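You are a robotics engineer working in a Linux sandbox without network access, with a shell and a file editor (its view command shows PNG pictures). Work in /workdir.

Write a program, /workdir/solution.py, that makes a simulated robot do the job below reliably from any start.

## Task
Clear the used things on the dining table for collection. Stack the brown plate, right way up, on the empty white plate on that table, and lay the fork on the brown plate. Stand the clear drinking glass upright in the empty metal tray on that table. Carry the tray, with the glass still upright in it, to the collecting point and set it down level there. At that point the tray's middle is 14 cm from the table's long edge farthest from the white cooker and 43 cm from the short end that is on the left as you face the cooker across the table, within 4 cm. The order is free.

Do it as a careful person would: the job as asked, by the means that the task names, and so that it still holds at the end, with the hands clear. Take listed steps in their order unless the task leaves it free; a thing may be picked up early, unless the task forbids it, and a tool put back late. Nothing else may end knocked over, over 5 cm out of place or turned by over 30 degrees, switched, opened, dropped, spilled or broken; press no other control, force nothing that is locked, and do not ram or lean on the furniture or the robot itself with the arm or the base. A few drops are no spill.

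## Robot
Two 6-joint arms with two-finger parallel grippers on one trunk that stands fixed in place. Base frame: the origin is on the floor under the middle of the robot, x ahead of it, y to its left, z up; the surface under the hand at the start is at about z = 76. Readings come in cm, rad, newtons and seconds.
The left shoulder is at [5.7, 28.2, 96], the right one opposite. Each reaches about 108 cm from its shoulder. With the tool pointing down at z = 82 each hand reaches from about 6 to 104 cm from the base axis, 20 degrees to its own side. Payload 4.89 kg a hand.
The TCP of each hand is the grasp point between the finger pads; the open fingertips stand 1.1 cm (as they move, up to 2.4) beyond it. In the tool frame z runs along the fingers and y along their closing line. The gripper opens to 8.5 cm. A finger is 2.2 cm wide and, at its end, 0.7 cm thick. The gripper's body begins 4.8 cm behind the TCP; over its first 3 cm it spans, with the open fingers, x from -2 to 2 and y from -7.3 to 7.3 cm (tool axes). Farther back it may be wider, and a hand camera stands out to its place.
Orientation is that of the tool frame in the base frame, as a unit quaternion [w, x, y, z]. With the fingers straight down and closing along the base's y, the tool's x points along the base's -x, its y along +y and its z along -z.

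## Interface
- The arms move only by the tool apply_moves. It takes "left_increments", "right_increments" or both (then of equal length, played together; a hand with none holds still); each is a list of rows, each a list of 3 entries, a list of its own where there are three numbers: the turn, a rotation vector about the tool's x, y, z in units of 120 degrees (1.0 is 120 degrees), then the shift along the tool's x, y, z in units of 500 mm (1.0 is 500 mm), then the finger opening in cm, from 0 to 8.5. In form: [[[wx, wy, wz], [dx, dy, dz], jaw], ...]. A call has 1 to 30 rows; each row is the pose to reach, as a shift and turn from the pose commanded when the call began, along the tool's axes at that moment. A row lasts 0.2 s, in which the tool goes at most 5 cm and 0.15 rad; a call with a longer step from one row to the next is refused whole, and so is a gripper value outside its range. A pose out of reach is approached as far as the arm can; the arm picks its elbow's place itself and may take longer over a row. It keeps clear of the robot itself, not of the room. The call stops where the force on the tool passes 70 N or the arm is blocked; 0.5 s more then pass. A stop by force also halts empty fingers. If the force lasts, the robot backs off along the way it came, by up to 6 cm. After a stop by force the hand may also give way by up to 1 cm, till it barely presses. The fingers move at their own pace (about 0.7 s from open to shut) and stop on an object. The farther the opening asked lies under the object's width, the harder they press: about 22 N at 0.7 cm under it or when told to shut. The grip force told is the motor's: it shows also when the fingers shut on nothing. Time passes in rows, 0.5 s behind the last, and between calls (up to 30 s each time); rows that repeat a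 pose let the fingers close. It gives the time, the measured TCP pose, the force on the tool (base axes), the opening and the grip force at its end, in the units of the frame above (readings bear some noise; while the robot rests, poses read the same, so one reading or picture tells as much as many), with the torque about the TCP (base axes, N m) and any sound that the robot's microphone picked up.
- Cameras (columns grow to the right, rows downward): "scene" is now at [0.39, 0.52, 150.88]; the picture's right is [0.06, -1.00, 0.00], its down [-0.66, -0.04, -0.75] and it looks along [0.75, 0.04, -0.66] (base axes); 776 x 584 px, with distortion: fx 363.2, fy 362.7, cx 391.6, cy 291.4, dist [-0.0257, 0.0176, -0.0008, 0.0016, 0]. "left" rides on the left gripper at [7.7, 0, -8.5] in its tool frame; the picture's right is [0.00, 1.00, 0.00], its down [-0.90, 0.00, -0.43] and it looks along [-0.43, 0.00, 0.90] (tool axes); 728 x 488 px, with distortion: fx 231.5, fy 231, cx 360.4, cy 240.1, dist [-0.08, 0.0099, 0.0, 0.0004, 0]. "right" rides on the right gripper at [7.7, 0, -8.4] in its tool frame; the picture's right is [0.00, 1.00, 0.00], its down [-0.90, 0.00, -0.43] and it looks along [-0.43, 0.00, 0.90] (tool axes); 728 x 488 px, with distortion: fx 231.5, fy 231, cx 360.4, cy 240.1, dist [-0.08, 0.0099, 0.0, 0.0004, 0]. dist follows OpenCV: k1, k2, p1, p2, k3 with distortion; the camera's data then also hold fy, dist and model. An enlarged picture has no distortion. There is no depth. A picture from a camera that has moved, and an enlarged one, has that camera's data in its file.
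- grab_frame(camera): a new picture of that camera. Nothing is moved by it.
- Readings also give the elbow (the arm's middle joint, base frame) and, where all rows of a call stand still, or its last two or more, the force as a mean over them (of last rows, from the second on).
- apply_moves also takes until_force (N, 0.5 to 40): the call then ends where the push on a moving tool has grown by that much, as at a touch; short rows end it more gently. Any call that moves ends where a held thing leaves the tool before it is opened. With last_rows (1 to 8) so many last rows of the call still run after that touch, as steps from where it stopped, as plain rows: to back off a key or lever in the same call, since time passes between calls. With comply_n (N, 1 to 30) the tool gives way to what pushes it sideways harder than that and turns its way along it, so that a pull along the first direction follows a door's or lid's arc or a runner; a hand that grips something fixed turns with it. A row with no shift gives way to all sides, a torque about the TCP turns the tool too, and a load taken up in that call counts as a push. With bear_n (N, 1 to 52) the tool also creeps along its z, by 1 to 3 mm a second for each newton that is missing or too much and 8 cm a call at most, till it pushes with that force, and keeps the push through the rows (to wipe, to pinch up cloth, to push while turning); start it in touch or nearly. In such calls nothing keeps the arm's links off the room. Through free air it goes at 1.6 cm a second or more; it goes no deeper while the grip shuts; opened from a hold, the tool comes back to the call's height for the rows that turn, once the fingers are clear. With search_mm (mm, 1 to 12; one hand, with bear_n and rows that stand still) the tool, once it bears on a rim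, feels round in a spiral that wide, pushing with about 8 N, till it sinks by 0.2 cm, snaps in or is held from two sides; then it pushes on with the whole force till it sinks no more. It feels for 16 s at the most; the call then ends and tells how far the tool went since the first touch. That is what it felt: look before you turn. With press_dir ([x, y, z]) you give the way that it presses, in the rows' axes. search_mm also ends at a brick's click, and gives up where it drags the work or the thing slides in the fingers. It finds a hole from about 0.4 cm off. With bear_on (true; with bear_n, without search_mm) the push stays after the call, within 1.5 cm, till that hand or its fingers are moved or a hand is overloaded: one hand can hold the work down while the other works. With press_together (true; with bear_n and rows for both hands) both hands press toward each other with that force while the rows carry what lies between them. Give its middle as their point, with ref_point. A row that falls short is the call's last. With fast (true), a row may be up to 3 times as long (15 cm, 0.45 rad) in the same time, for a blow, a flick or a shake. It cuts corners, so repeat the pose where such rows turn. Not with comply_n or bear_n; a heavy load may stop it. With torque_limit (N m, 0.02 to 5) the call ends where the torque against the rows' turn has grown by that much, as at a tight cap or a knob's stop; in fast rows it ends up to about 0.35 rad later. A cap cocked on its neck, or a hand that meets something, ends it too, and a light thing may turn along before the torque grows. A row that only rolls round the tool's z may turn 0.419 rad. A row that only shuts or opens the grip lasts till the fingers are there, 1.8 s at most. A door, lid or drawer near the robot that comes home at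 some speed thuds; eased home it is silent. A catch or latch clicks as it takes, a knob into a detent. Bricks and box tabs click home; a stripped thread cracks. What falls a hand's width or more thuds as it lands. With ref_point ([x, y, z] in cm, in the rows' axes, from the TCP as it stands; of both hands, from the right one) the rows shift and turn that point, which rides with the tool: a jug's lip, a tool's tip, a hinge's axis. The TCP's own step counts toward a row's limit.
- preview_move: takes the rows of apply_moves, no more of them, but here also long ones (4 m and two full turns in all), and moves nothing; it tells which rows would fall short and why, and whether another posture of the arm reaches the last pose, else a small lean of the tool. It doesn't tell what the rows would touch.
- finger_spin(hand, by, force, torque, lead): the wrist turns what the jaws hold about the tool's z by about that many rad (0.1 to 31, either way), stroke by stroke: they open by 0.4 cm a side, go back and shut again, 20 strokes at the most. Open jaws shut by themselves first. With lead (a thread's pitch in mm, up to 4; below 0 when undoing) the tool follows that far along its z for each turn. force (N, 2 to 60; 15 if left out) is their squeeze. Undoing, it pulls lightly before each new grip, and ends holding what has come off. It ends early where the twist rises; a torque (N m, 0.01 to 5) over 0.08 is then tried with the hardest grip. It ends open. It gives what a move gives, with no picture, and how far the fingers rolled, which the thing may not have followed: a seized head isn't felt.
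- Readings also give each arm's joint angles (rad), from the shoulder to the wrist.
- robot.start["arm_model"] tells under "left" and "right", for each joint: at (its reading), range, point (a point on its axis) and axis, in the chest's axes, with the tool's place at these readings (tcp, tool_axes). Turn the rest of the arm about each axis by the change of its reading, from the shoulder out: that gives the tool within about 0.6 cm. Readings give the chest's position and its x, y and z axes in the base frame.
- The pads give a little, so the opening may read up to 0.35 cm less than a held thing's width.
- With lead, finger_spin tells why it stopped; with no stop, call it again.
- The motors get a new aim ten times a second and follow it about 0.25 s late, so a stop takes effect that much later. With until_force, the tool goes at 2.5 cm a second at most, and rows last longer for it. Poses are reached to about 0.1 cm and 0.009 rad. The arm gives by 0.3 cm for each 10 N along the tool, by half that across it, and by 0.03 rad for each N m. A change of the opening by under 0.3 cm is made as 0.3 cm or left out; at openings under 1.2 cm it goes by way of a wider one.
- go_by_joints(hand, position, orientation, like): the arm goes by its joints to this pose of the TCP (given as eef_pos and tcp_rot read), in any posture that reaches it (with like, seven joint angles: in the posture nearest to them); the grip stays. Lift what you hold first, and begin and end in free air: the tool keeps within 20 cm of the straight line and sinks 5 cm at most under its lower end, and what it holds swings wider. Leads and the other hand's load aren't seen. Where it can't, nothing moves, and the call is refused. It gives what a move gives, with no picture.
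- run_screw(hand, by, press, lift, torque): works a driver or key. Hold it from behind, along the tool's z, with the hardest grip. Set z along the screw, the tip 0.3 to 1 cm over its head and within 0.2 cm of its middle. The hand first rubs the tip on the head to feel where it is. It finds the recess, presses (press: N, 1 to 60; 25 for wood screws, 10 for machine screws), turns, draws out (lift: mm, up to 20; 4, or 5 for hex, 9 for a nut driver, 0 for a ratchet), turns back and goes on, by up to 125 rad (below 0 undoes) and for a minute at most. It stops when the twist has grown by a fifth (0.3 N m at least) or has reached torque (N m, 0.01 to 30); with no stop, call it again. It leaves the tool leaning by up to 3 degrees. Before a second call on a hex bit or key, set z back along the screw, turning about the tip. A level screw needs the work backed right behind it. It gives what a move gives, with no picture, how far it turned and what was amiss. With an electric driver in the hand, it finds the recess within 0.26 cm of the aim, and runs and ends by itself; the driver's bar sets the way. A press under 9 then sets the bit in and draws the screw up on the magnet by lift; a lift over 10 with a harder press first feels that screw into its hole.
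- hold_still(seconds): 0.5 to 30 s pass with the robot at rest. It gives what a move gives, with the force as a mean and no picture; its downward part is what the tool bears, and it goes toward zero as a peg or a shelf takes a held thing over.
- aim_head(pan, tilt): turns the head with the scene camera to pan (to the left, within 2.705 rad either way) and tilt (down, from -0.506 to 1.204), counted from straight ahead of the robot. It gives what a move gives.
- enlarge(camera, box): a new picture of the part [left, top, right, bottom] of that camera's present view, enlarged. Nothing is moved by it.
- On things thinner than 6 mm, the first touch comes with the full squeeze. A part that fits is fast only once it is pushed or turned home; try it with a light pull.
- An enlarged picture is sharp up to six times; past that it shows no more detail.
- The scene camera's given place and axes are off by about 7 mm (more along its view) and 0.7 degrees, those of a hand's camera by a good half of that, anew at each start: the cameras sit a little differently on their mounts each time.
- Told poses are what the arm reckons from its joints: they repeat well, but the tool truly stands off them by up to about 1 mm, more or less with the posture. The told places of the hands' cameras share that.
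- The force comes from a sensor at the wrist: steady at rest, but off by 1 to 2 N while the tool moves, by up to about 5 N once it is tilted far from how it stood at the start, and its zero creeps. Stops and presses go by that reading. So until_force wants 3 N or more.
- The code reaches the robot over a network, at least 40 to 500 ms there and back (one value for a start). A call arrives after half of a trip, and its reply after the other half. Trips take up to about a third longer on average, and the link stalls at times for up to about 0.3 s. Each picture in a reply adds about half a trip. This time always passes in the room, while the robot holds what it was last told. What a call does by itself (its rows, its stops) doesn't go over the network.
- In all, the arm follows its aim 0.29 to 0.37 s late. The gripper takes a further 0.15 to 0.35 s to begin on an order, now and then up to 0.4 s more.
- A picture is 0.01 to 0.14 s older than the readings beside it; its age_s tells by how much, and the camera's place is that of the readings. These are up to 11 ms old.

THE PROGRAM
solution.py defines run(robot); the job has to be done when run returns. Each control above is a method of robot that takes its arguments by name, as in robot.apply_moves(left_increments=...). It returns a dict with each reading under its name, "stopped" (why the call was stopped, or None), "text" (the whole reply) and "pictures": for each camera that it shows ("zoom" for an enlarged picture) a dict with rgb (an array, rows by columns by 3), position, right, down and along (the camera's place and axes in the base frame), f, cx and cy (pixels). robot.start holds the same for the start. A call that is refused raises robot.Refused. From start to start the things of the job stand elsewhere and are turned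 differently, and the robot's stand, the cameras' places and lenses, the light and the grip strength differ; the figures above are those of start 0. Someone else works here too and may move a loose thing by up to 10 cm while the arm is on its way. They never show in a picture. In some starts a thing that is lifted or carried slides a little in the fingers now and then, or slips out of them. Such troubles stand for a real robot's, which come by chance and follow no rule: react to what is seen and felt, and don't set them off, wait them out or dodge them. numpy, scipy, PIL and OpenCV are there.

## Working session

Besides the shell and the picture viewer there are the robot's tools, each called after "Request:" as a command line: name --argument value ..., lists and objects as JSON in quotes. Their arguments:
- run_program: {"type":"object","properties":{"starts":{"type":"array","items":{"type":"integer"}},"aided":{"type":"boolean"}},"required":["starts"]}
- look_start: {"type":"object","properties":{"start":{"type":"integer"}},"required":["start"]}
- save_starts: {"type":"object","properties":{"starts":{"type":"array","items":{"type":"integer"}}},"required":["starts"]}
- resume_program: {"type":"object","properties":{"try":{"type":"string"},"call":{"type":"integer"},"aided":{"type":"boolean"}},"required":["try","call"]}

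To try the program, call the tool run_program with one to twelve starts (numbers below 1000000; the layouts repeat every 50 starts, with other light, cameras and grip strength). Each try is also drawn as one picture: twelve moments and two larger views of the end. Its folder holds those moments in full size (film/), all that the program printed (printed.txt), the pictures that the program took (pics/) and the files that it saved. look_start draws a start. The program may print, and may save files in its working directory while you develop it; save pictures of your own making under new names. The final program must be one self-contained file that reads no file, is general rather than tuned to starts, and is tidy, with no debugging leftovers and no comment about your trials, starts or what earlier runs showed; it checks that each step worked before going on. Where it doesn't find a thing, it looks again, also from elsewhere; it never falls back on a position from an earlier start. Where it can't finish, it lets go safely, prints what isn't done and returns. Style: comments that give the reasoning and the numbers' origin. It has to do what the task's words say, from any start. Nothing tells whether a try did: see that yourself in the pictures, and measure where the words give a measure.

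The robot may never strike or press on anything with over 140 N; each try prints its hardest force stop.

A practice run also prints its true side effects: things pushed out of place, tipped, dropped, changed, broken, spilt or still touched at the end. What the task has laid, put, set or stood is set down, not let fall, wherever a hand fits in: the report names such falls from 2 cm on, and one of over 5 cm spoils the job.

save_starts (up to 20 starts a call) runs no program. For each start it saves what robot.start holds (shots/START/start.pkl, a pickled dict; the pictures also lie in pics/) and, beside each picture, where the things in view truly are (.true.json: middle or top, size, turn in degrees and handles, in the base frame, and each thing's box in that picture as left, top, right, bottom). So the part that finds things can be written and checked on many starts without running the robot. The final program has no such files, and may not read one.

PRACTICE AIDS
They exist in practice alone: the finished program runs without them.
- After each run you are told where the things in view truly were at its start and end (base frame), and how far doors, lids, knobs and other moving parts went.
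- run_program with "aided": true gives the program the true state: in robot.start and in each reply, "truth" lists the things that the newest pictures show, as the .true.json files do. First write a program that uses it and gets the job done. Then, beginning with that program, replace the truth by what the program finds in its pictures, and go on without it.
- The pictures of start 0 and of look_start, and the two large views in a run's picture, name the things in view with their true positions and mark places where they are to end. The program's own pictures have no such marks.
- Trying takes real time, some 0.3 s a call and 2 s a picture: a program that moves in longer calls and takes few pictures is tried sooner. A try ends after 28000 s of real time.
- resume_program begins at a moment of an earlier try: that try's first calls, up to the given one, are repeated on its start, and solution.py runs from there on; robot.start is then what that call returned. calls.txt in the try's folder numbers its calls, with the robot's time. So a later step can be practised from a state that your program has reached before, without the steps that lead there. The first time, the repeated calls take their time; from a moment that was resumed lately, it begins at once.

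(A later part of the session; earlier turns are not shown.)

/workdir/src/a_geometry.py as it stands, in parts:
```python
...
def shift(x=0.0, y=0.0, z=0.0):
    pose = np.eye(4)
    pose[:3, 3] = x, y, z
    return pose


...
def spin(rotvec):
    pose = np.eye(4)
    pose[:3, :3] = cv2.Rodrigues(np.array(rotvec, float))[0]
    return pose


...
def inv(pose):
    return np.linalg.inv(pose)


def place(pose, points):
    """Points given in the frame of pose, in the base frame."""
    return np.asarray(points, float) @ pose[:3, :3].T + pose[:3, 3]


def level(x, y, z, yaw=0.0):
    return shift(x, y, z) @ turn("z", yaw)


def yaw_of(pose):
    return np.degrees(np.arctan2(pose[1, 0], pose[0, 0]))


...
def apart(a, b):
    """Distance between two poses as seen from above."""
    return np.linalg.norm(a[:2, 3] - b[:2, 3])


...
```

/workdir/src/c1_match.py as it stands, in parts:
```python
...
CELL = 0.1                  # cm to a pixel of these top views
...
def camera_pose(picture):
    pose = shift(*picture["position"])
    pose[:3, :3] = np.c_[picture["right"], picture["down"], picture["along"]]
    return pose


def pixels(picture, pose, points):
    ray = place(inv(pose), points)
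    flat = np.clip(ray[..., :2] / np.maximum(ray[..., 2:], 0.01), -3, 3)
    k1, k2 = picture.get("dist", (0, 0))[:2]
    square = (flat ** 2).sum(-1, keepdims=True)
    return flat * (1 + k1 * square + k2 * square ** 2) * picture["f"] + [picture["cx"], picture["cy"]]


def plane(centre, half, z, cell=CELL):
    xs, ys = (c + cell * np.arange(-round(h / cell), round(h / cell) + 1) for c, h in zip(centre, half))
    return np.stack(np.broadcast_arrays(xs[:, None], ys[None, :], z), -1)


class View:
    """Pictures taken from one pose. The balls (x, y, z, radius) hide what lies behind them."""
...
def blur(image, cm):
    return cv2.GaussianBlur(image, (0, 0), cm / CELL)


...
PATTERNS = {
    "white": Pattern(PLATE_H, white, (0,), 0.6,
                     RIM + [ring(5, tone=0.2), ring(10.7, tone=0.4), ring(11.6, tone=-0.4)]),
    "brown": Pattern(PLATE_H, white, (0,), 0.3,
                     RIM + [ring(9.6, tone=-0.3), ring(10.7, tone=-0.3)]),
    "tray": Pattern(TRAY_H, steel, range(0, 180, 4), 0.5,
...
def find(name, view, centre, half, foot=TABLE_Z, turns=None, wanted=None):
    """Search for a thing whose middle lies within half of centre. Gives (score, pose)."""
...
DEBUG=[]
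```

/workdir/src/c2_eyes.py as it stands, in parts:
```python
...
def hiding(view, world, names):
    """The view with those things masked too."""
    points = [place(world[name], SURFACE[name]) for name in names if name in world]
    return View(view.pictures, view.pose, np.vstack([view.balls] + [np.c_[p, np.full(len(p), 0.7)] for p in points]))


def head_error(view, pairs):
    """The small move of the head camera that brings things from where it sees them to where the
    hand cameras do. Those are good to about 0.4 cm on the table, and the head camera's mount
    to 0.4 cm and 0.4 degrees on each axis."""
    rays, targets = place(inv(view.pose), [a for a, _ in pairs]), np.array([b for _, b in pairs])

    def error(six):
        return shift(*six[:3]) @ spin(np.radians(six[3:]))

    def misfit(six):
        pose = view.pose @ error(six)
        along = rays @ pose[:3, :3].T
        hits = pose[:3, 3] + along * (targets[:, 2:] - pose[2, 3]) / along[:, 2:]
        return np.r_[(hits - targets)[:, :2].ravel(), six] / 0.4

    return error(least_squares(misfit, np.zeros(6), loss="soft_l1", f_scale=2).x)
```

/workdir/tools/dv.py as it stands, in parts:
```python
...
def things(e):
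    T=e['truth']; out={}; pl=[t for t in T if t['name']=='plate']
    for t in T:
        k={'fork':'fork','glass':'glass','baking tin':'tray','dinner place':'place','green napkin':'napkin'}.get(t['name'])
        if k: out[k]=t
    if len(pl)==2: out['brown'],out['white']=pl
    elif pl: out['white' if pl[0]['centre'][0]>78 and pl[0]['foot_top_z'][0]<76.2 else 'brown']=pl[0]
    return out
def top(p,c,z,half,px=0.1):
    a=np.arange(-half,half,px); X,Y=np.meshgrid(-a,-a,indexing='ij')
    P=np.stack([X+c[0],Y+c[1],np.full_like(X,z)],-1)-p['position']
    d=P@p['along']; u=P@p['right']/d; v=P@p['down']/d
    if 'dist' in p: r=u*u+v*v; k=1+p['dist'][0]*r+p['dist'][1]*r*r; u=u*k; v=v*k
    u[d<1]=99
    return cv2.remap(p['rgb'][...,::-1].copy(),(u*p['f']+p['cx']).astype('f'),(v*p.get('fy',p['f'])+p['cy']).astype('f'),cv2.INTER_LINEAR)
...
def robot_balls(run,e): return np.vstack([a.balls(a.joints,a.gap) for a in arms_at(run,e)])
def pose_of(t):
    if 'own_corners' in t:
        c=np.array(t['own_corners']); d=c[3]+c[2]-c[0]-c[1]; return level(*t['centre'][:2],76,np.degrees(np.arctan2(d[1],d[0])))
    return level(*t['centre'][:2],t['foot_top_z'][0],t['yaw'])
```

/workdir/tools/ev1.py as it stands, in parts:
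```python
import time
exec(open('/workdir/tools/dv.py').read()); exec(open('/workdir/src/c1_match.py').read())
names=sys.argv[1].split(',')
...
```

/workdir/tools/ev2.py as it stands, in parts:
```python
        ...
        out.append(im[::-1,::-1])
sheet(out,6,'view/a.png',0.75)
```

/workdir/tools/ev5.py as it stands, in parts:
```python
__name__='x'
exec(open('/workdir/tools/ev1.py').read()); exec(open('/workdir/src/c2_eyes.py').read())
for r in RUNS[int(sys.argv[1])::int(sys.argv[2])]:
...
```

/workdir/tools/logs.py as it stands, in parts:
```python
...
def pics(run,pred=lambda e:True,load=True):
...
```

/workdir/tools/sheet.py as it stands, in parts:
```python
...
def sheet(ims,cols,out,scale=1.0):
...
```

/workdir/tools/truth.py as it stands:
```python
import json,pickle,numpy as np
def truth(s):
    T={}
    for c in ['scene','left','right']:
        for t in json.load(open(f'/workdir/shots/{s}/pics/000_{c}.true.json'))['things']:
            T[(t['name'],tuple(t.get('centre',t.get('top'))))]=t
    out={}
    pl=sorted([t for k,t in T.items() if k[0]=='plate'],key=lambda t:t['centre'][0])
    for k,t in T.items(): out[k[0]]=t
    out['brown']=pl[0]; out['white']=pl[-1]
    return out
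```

```bash
cd /workdir && python3 - <<'E'
s=open('src/c2_eyes.py').read()
s=s[:s.index('def head_error')]+'''def mount_errors(sightings):
    """How each camera truly sits, from sightings (camera, its told pose, thing, point seen).
    All sightings of one thing should agree to 0.15 cm, while a mount is off by about 0.5 cm and
    0.5 degrees on each axis. A hand camera's error turns with the wrist, which gives it away."""
    cameras = ("scene", "left", "right")
    names = np.array([name for _, _, name, _ in sightings])

    def errors(values):
        return {camera: shift(*six[:3]) @ spin(np.radians(six[3:]))
                for camera, six in zip(cameras, values.reshape(3, 6))}

    def misfit(values):
        error, hits = errors(values), []
        for camera, told, _, point in sightings:
            pose = told @ error[camera]
            ray = pose[:3, :3] @ place(inv(told), point)
            hits.append((pose[:3, 3] + ray * (point[2] - pose[2, 3]) / ray[2])[:2])
        hits = np.array(hits)
        scatter = [hits[names == name] - hits[names == name].mean(0) for name in set(names)]
        return np.r_[np.vstack(scatter).ravel() / 0.15, values / 0.5]

    return errors(least_squares(misfit, np.zeros(18), loss="soft_l1", f_scale=1.5).x)
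'''
open('src/c2_eyes.py','w').write(s)
s=open('src/c1_match.py').read()
s=s.replace('''square ** 2) * picture["f"] + [picture["cx"], picture["cy"]]''','''square ** 2) * focal + [picture["cx"], picture["cy"]]''').replace('''    square = (flat ** 2).sum(-1, keepdims=True)
''','''    square = (flat ** 2).sum(-1, keepdims=True)
    focal = [picture["f"], picture.get("fy", picture["f"])]
''')
open('src/c1_match.py','w').write(s)
E
cat > tools/ev6.py <<'E'
import time,glob
__name__='x'
exec(open('/workdir/tools/ev1.py').read()); exec(open('/workdir/src/c2_eyes.py').read())
from truth import truth
RS=sorted(os.path.basename(d) for d in glob.glob('/workdir/runs/029_*'))[int(sys.argv[1])::int(sys.argv[2])]
for r in RS:
    P=pics(r); T={}
    for p in P: T.update(things(p['e']))
    t=truth(int(r[9:])%50); T['brown'],T['white']=t['brown'],t['white']
    o=np.array(T['place']['top'][:2])-[65,30]; W={k:pose_of(v) for k,v in T.items() if k!='place'}; W['corner']=level(48+o[0],65+o[1],76)
    V=View(P[7:10],camera_pose(P[7]),robot_balls(r,P[7]['e'])); w={}; S=[]
    for n in ('brown','white','tray','glass','fork'):
        s,w[n]=find(n,hiding(V,w,dict(white=['brown'],fork=['tray','brown','white','glass']).get(n,[])),np.array([72,-5.]),(25,52))
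        S.append(('scene',V.pose,n,place(w[n],(0,0,PATTERNS[n].height)),s,0))
    for p in P[:6]:
        H=View([p],camera_pose(p),robot_balls(r,p['e']))
        for n in w:
            if apart(w[n],H.pose)<36:
                s,q=find(n,H,w[n][:2,3],(4,4),turns=None if n not in('tray','fork') else yaw_of(w[n])+np.array([-3,0,3]))
                S.append((p['cam'],H.pose,n,place(q,(0,0,PATTERNS[n].height)),s,apart(w[n],H.pose)))
    pickle.dump((S,W),open(f'/tmp/S{r[9:]}.pkl','wb'))
E
(python3 tools/ev6.py 0 2 & python3 tools/ev6.py 1 2; wait); cat > tools/ev7.py <<'E'
__name__='x'
exec(open('/workdir/tools/ev1.py').read()); exec(open('/workdir/src/c2_eyes.py').read())
import glob
GOOD=dict(brown=.4,white=.9,tray=.7,glass=.7,fork=.65)
R={}
for f in sorted(glob.glob('/tmp/S*.pkl')):
    S,W=pickle.load(open(f,'rb'))
    U=[s[:4] for s in S if s[4]>GOOD[s[2]] and s[2] in sys.argv[1]]
    E=mount_errors(U); out=f[6:-4]+f' n={len(U)}/{len(S)} '
    for c in E:
        ds=[]
        for cam,told,n,p,sc,d in S:
            if cam==c and sc>GOOD[n]:
                pose=told@E[c]; ray=pose[:3,:3]@place(inv(told),p); h=(pose[:3,3]+ray*(p[2]-pose[2,3])/ray[2])[:2]
                ds.append((np.linalg.norm(p[:2]-W[n][:2,3]),np.linalg.norm(h-W[n][:2,3]))); R.setdefault((n,c=='scene'),[]).append(h-W[n][:2,3])
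        out+=f'| {c} {np.median(ds,0).round(2)} max {np.max(ds,0)[1]:.2f}'
    print(out)
for k,v in R.items(): print(k,len(v),np.mean(v,0).round(2),np.std(v,0).round(2))
E
python3 tools/ev7.py brown,white,tray,glass,fork
```

```text
119 n=13/26 | scene [0.41 0.11] max 0.29| left [0.55 0.13] max 0.14| right [0.56 0.13] max 0.24
123 n=20/28 | scene [1.88 0.34] max 0.49| left [0.53 0.39] max 0.70| right [0.52 0.11] max 0.60
125 n=19/26 | scene [0.59 0.14] max 0.22| left [0.57 0.13] max 0.29| right [0.53 0.23] max 0.25
128 n=25/26 | scene [0.52 0.08] max 0.13| left [0.24 0.11] max 0.23| right [0.7  0.13] max 0.25
129 n=22/27 | scene [1.02 0.23] max 0.35| left [0.34 0.2 ] max 0.33| right [0.28 0.3 ] max 0.43
130 n=23/26 | scene [0.64 0.1 ] max 0.20| left [0.53 0.12] max 0.26| right [0.35 0.24] max 0.28
4 n=15/25 | scene [1.42 0.45] max 1.01| left [0.69 0.15] max 0.56| right [0.65 0.21] max 0.34
8 n=19/26 | scene [2.17 0.19] max 0.33| left [0.89 0.15] max 0.23| right [0.47 0.15] max 0.25
('brown', True) 8 [-0.01  0.01] [0.14 0.13]
('white', True) 8 [ 0.04 -0.08] [0.22 0.16]
('tray', True) 7 [ 0.16 -0.03] [0.11 0.11]
('glass', True) 8 [ 0.22 -0.04] [0.28 0.14]
('fork', True) 8 [0.05 0.04] [0.21 0.1 ]
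('white', False) 21 [-0.03 -0.06] [0.17 0.16]
('tray', False) 19 [ 0.13 -0.11] [0.14 0.11]
('fork', False) 38 [0.08 0.  ] [0.19 0.12]
('brown', False) 17 [ 0.05 -0.02] [0.17 0.09]
('glass', False) 22 [0.07 0.03] [0.12 0.09]
```

```bash
cd /workdir && cat > tools/ev8.py <<'E'
__name__='x'
exec(open('/workdir/tools/ev1.py').read()); exec(open('/workdir/src/c2_eyes.py').read())
from truth import truth
A,B=float(sys.argv[1]),float(sys.argv[2])
def edges(light):
    dx, dy = np.gradient(blur(light, 0.06), CELL, axis=(0, 1))
    xx, yy, xy = (blur((a * b).mean(-1), 0.08) for a, b in ((dx, dx), (dy, dy), (dx, dy)))
    return np.dstack([xx - yy, 2 * xy]) / (xx + yy + A+B*np.median(xx+yy))[..., None]
R={}
for r in ['029_start4','029_start8','029_start119','029_start128','029_start123']:
    P=pics(r); T={}
    for p in P: T.update(things(p['e']))
    t=truth(int(r[9:])%50); T['brown'],T['white']=t['brown'],t['white']
    W={k:pose_of(v) for k,v in T.items() if k!='place'}
    V=View(P[7:10],camera_pose(P[7]),robot_balls(r,P[7]['e'])); w={}
    for n in ('brown','white','tray','glass','fork'):
        H=hiding(V,w,dict(white=['brown'],fork=['tray','brown','white','glass']).get(n,[]))
        s,w[n]=find(n,H,W[n][:2,3],(4,4))
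        s2,q=find(n,hiding(H,w,[n]),np.array([72,-5.]),(25,52))
        R.setdefault(n,[]).append(f'{s:.2f}/{s2:.2f}')
print(A,B)
for n in R: print(n,*R[n])
E
(python3 tools/ev8.py 0.25 0 > /tmp/a.txt & python3 tools/ev8.py 0.04 5 > /tmp/b.txt; wait); cat /tmp/a.txt /tmp/b.txt; (python3 tools/ev8.py 0.1 0 > /tmp/a.txt & python3 tools/ev8.py 0.02 2 > /tmp/b.txt; wait); cat /tmp/a.txt /tmp/b.txt
```

```text
0.25 0.0
brown 0.42/0.25 0.64/0.24 0.61/0.23 0.68/0.20 0.71/0.16
white 0.91/0.30 1.32/0.33 1.43/0.28 1.39/0.39 1.27/0.27
tray 0.68/0.41 1.07/0.56 0.76/0.55 1.02/0.46 0.79/0.48
glass 0.89/0.45 1.24/0.40 0.90/0.41 1.18/0.40 1.34/0.39
fork 0.94/0.85 0.89/0.53 0.72/0.50 1.06/0.64 0.90/0.71
0.04 5.0
brown 0.45/0.28 0.64/0.24 0.63/0.25 0.69/0.21 0.72/0.18
white 0.94/0.31 1.34/0.34 1.46/0.29 1.42/0.39 1.30/0.28
tray 0.71/0.44 1.06/0.57 0.78/0.58 1.02/0.48 0.82/0.50
glass 0.77/0.46 1.19/0.40 0.84/0.42 1.08/0.41 1.32/0.40
fork 0.94/0.85 0.89/0.53 0.70/0.50 1.07/0.65 0.88/0.73
0.1 0.0
brown 0.47/0.32 0.67/0.31 0.63/0.26 0.69/0.24 0.72/0.23
white 0.94/0.33 1.37/0.37 1.46/0.31 1.44/0.40 1.33/0.30
tray 0.75/0.46 1.14/0.63 0.84/0.61 1.10/0.52 0.87/0.53
glass 0.94/0.49 1.26/0.43 0.93/0.45 1.21/0.43 1.36/0.43
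fork 0.94/0.86 0.85/0.57 0.69/0.52 1.07/0.69 0.85/0.77
0.02 2.0
brown 0.49/0.33 0.67/0.31 0.62/0.26 0.69/0.24 0.72/0.25
white 0.97/0.34 1.38/0.37 1.46/0.32 1.44/0.40 1.35/0.31
tray 0.77/0.48 1.13/0.63 0.86/0.63 1.09/0.54 0.89/0.54
glass 0.86/0.49 1.24/0.43 0.91/0.45 1.16/0.43 1.36/0.44
fork 0.94/0.86 0.85/0.58 0.67/0.54 1.06/0.70 0.83/0.78
```

```bash
cd /workdir && cat > tools/ev9.py <<'E'
__name__='x'
exec(open('/workdir/tools/ev1.py').read()); exec(open('/workdir/src/c2_eyes.py').read())
from truth import truth
ims=[]
for r in ['029_start4','029_start123']:
    P=pics(r); V=View(P[7:10],camera_pose(P[7]),robot_balls(r,P[7]['e'])); w={}
    for n in ('brown','white','tray','glass','fork'):
        H=hiding(V,w,dict(white=['brown'],fork=['tray','brown','white','glass']).get(n,[]))
        s,w[n]=find(n,H,np.array([72,-5.]),(25,52))
    s2,q=find(n,hiding(H,w,[n]),np.array([72,-5.]),(25,52)); print(np.round(DEBUG,2))
    L,free=H.top(plane((78,0),(30,55),77)); im=(np.exp(L)-12)[...,::-1].clip(0,255).astype('u1').copy(); im[~free]//=2
    for s,x,y,a in DEBUG:
        e=place(level(x,y,0,a),[(-9,0,0),(9,0,0)]); cv2.line(im,*[(int((p[1]+55)*10),int((p[0]-48)*10)) for p in e],(0,255,0),1)
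    E=edges(L); m=np.hypot(E[...,0],E[...,1]); a=np.arctan2(E[...,1],E[...,0])
    hsv=np.dstack([(a+np.pi)/2/np.pi*179,np.full_like(a,255),m*255]).astype('u1')
    ims+=[im[::-1,::-1],cv2.cvtColor(hsv,cv2.COLOR_HSV2BGR)[::-1,::-1]]
sheet(ims,2,'view/a.png',0.8)
E
python3 tools/ev9.py
```

```text
Traceback (most recent call last):
  File "/workdir/tools/ev9.py", line 2, in <module>
    exec(open('/workdir/tools/ev1.py').read()); exec(open('/workdir/src/c2_eyes.py').read())
    ~~~~^^^^^^^^^^^^^^^^^^^^^^^^^^^^^^^^^^^^^^
  File "<string>", line 3, in <module>
IndexError: list index out of range
```

View /workdir/view/a.png

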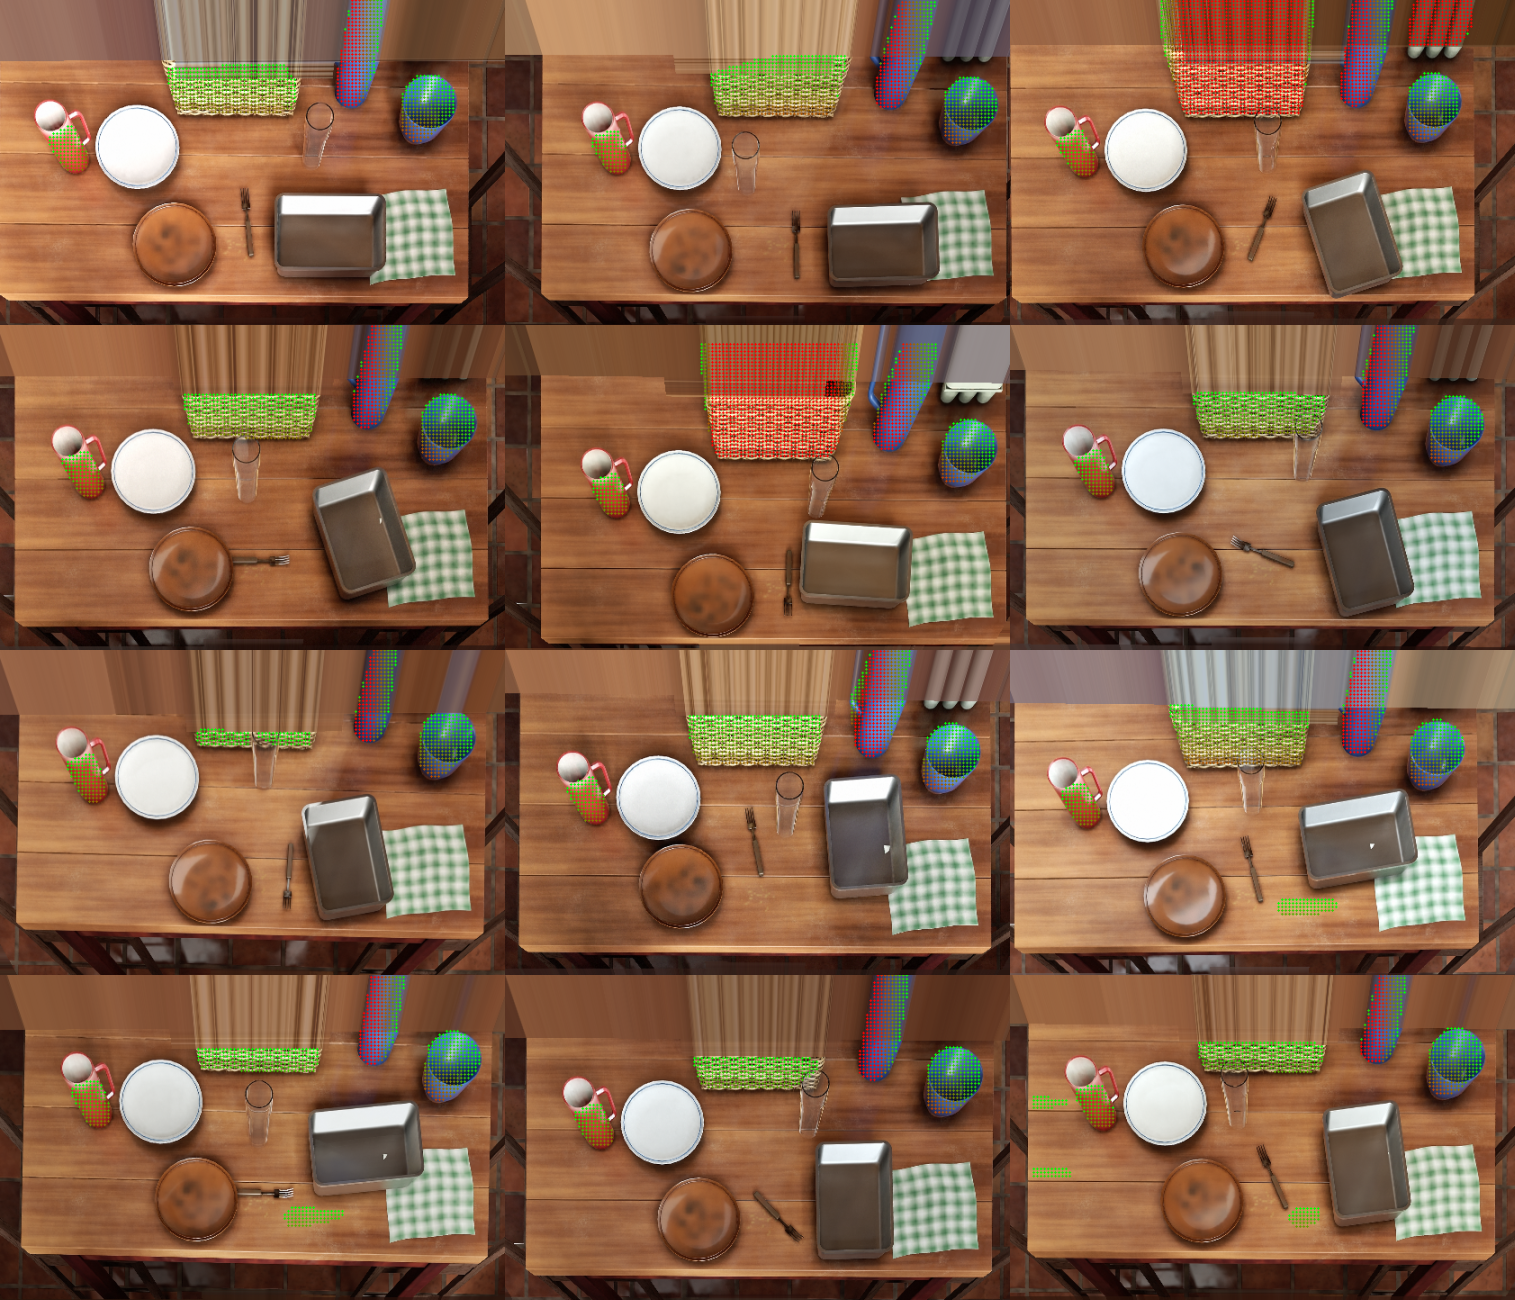

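```bash
cd /workdir && python3 tools/ev9.py x
```

```text
[[  0.85  46.3  -54.21 307.72]
 [  0.65  65.36 -23.29  83.52]
 [  0.63  50.9   23.5  270.  ]
 [  0.62  50.8   15.99 270.  ]
 [  0.61  50.8   13.9  270.  ]
 [  0.6   49.29  37.39 268.63]]
[[  0.71  49.98  33.24 267.82]
 [  0.65  72.27  -5.08  84.79]
 [  0.6   72.68  -4.69 263.89]
 [  0.56  50.73  40.62  82.12]
 [  0.5   48.48 -40.73 275.75]
 [  0.49  72.69  -9.72 265.22]]
```

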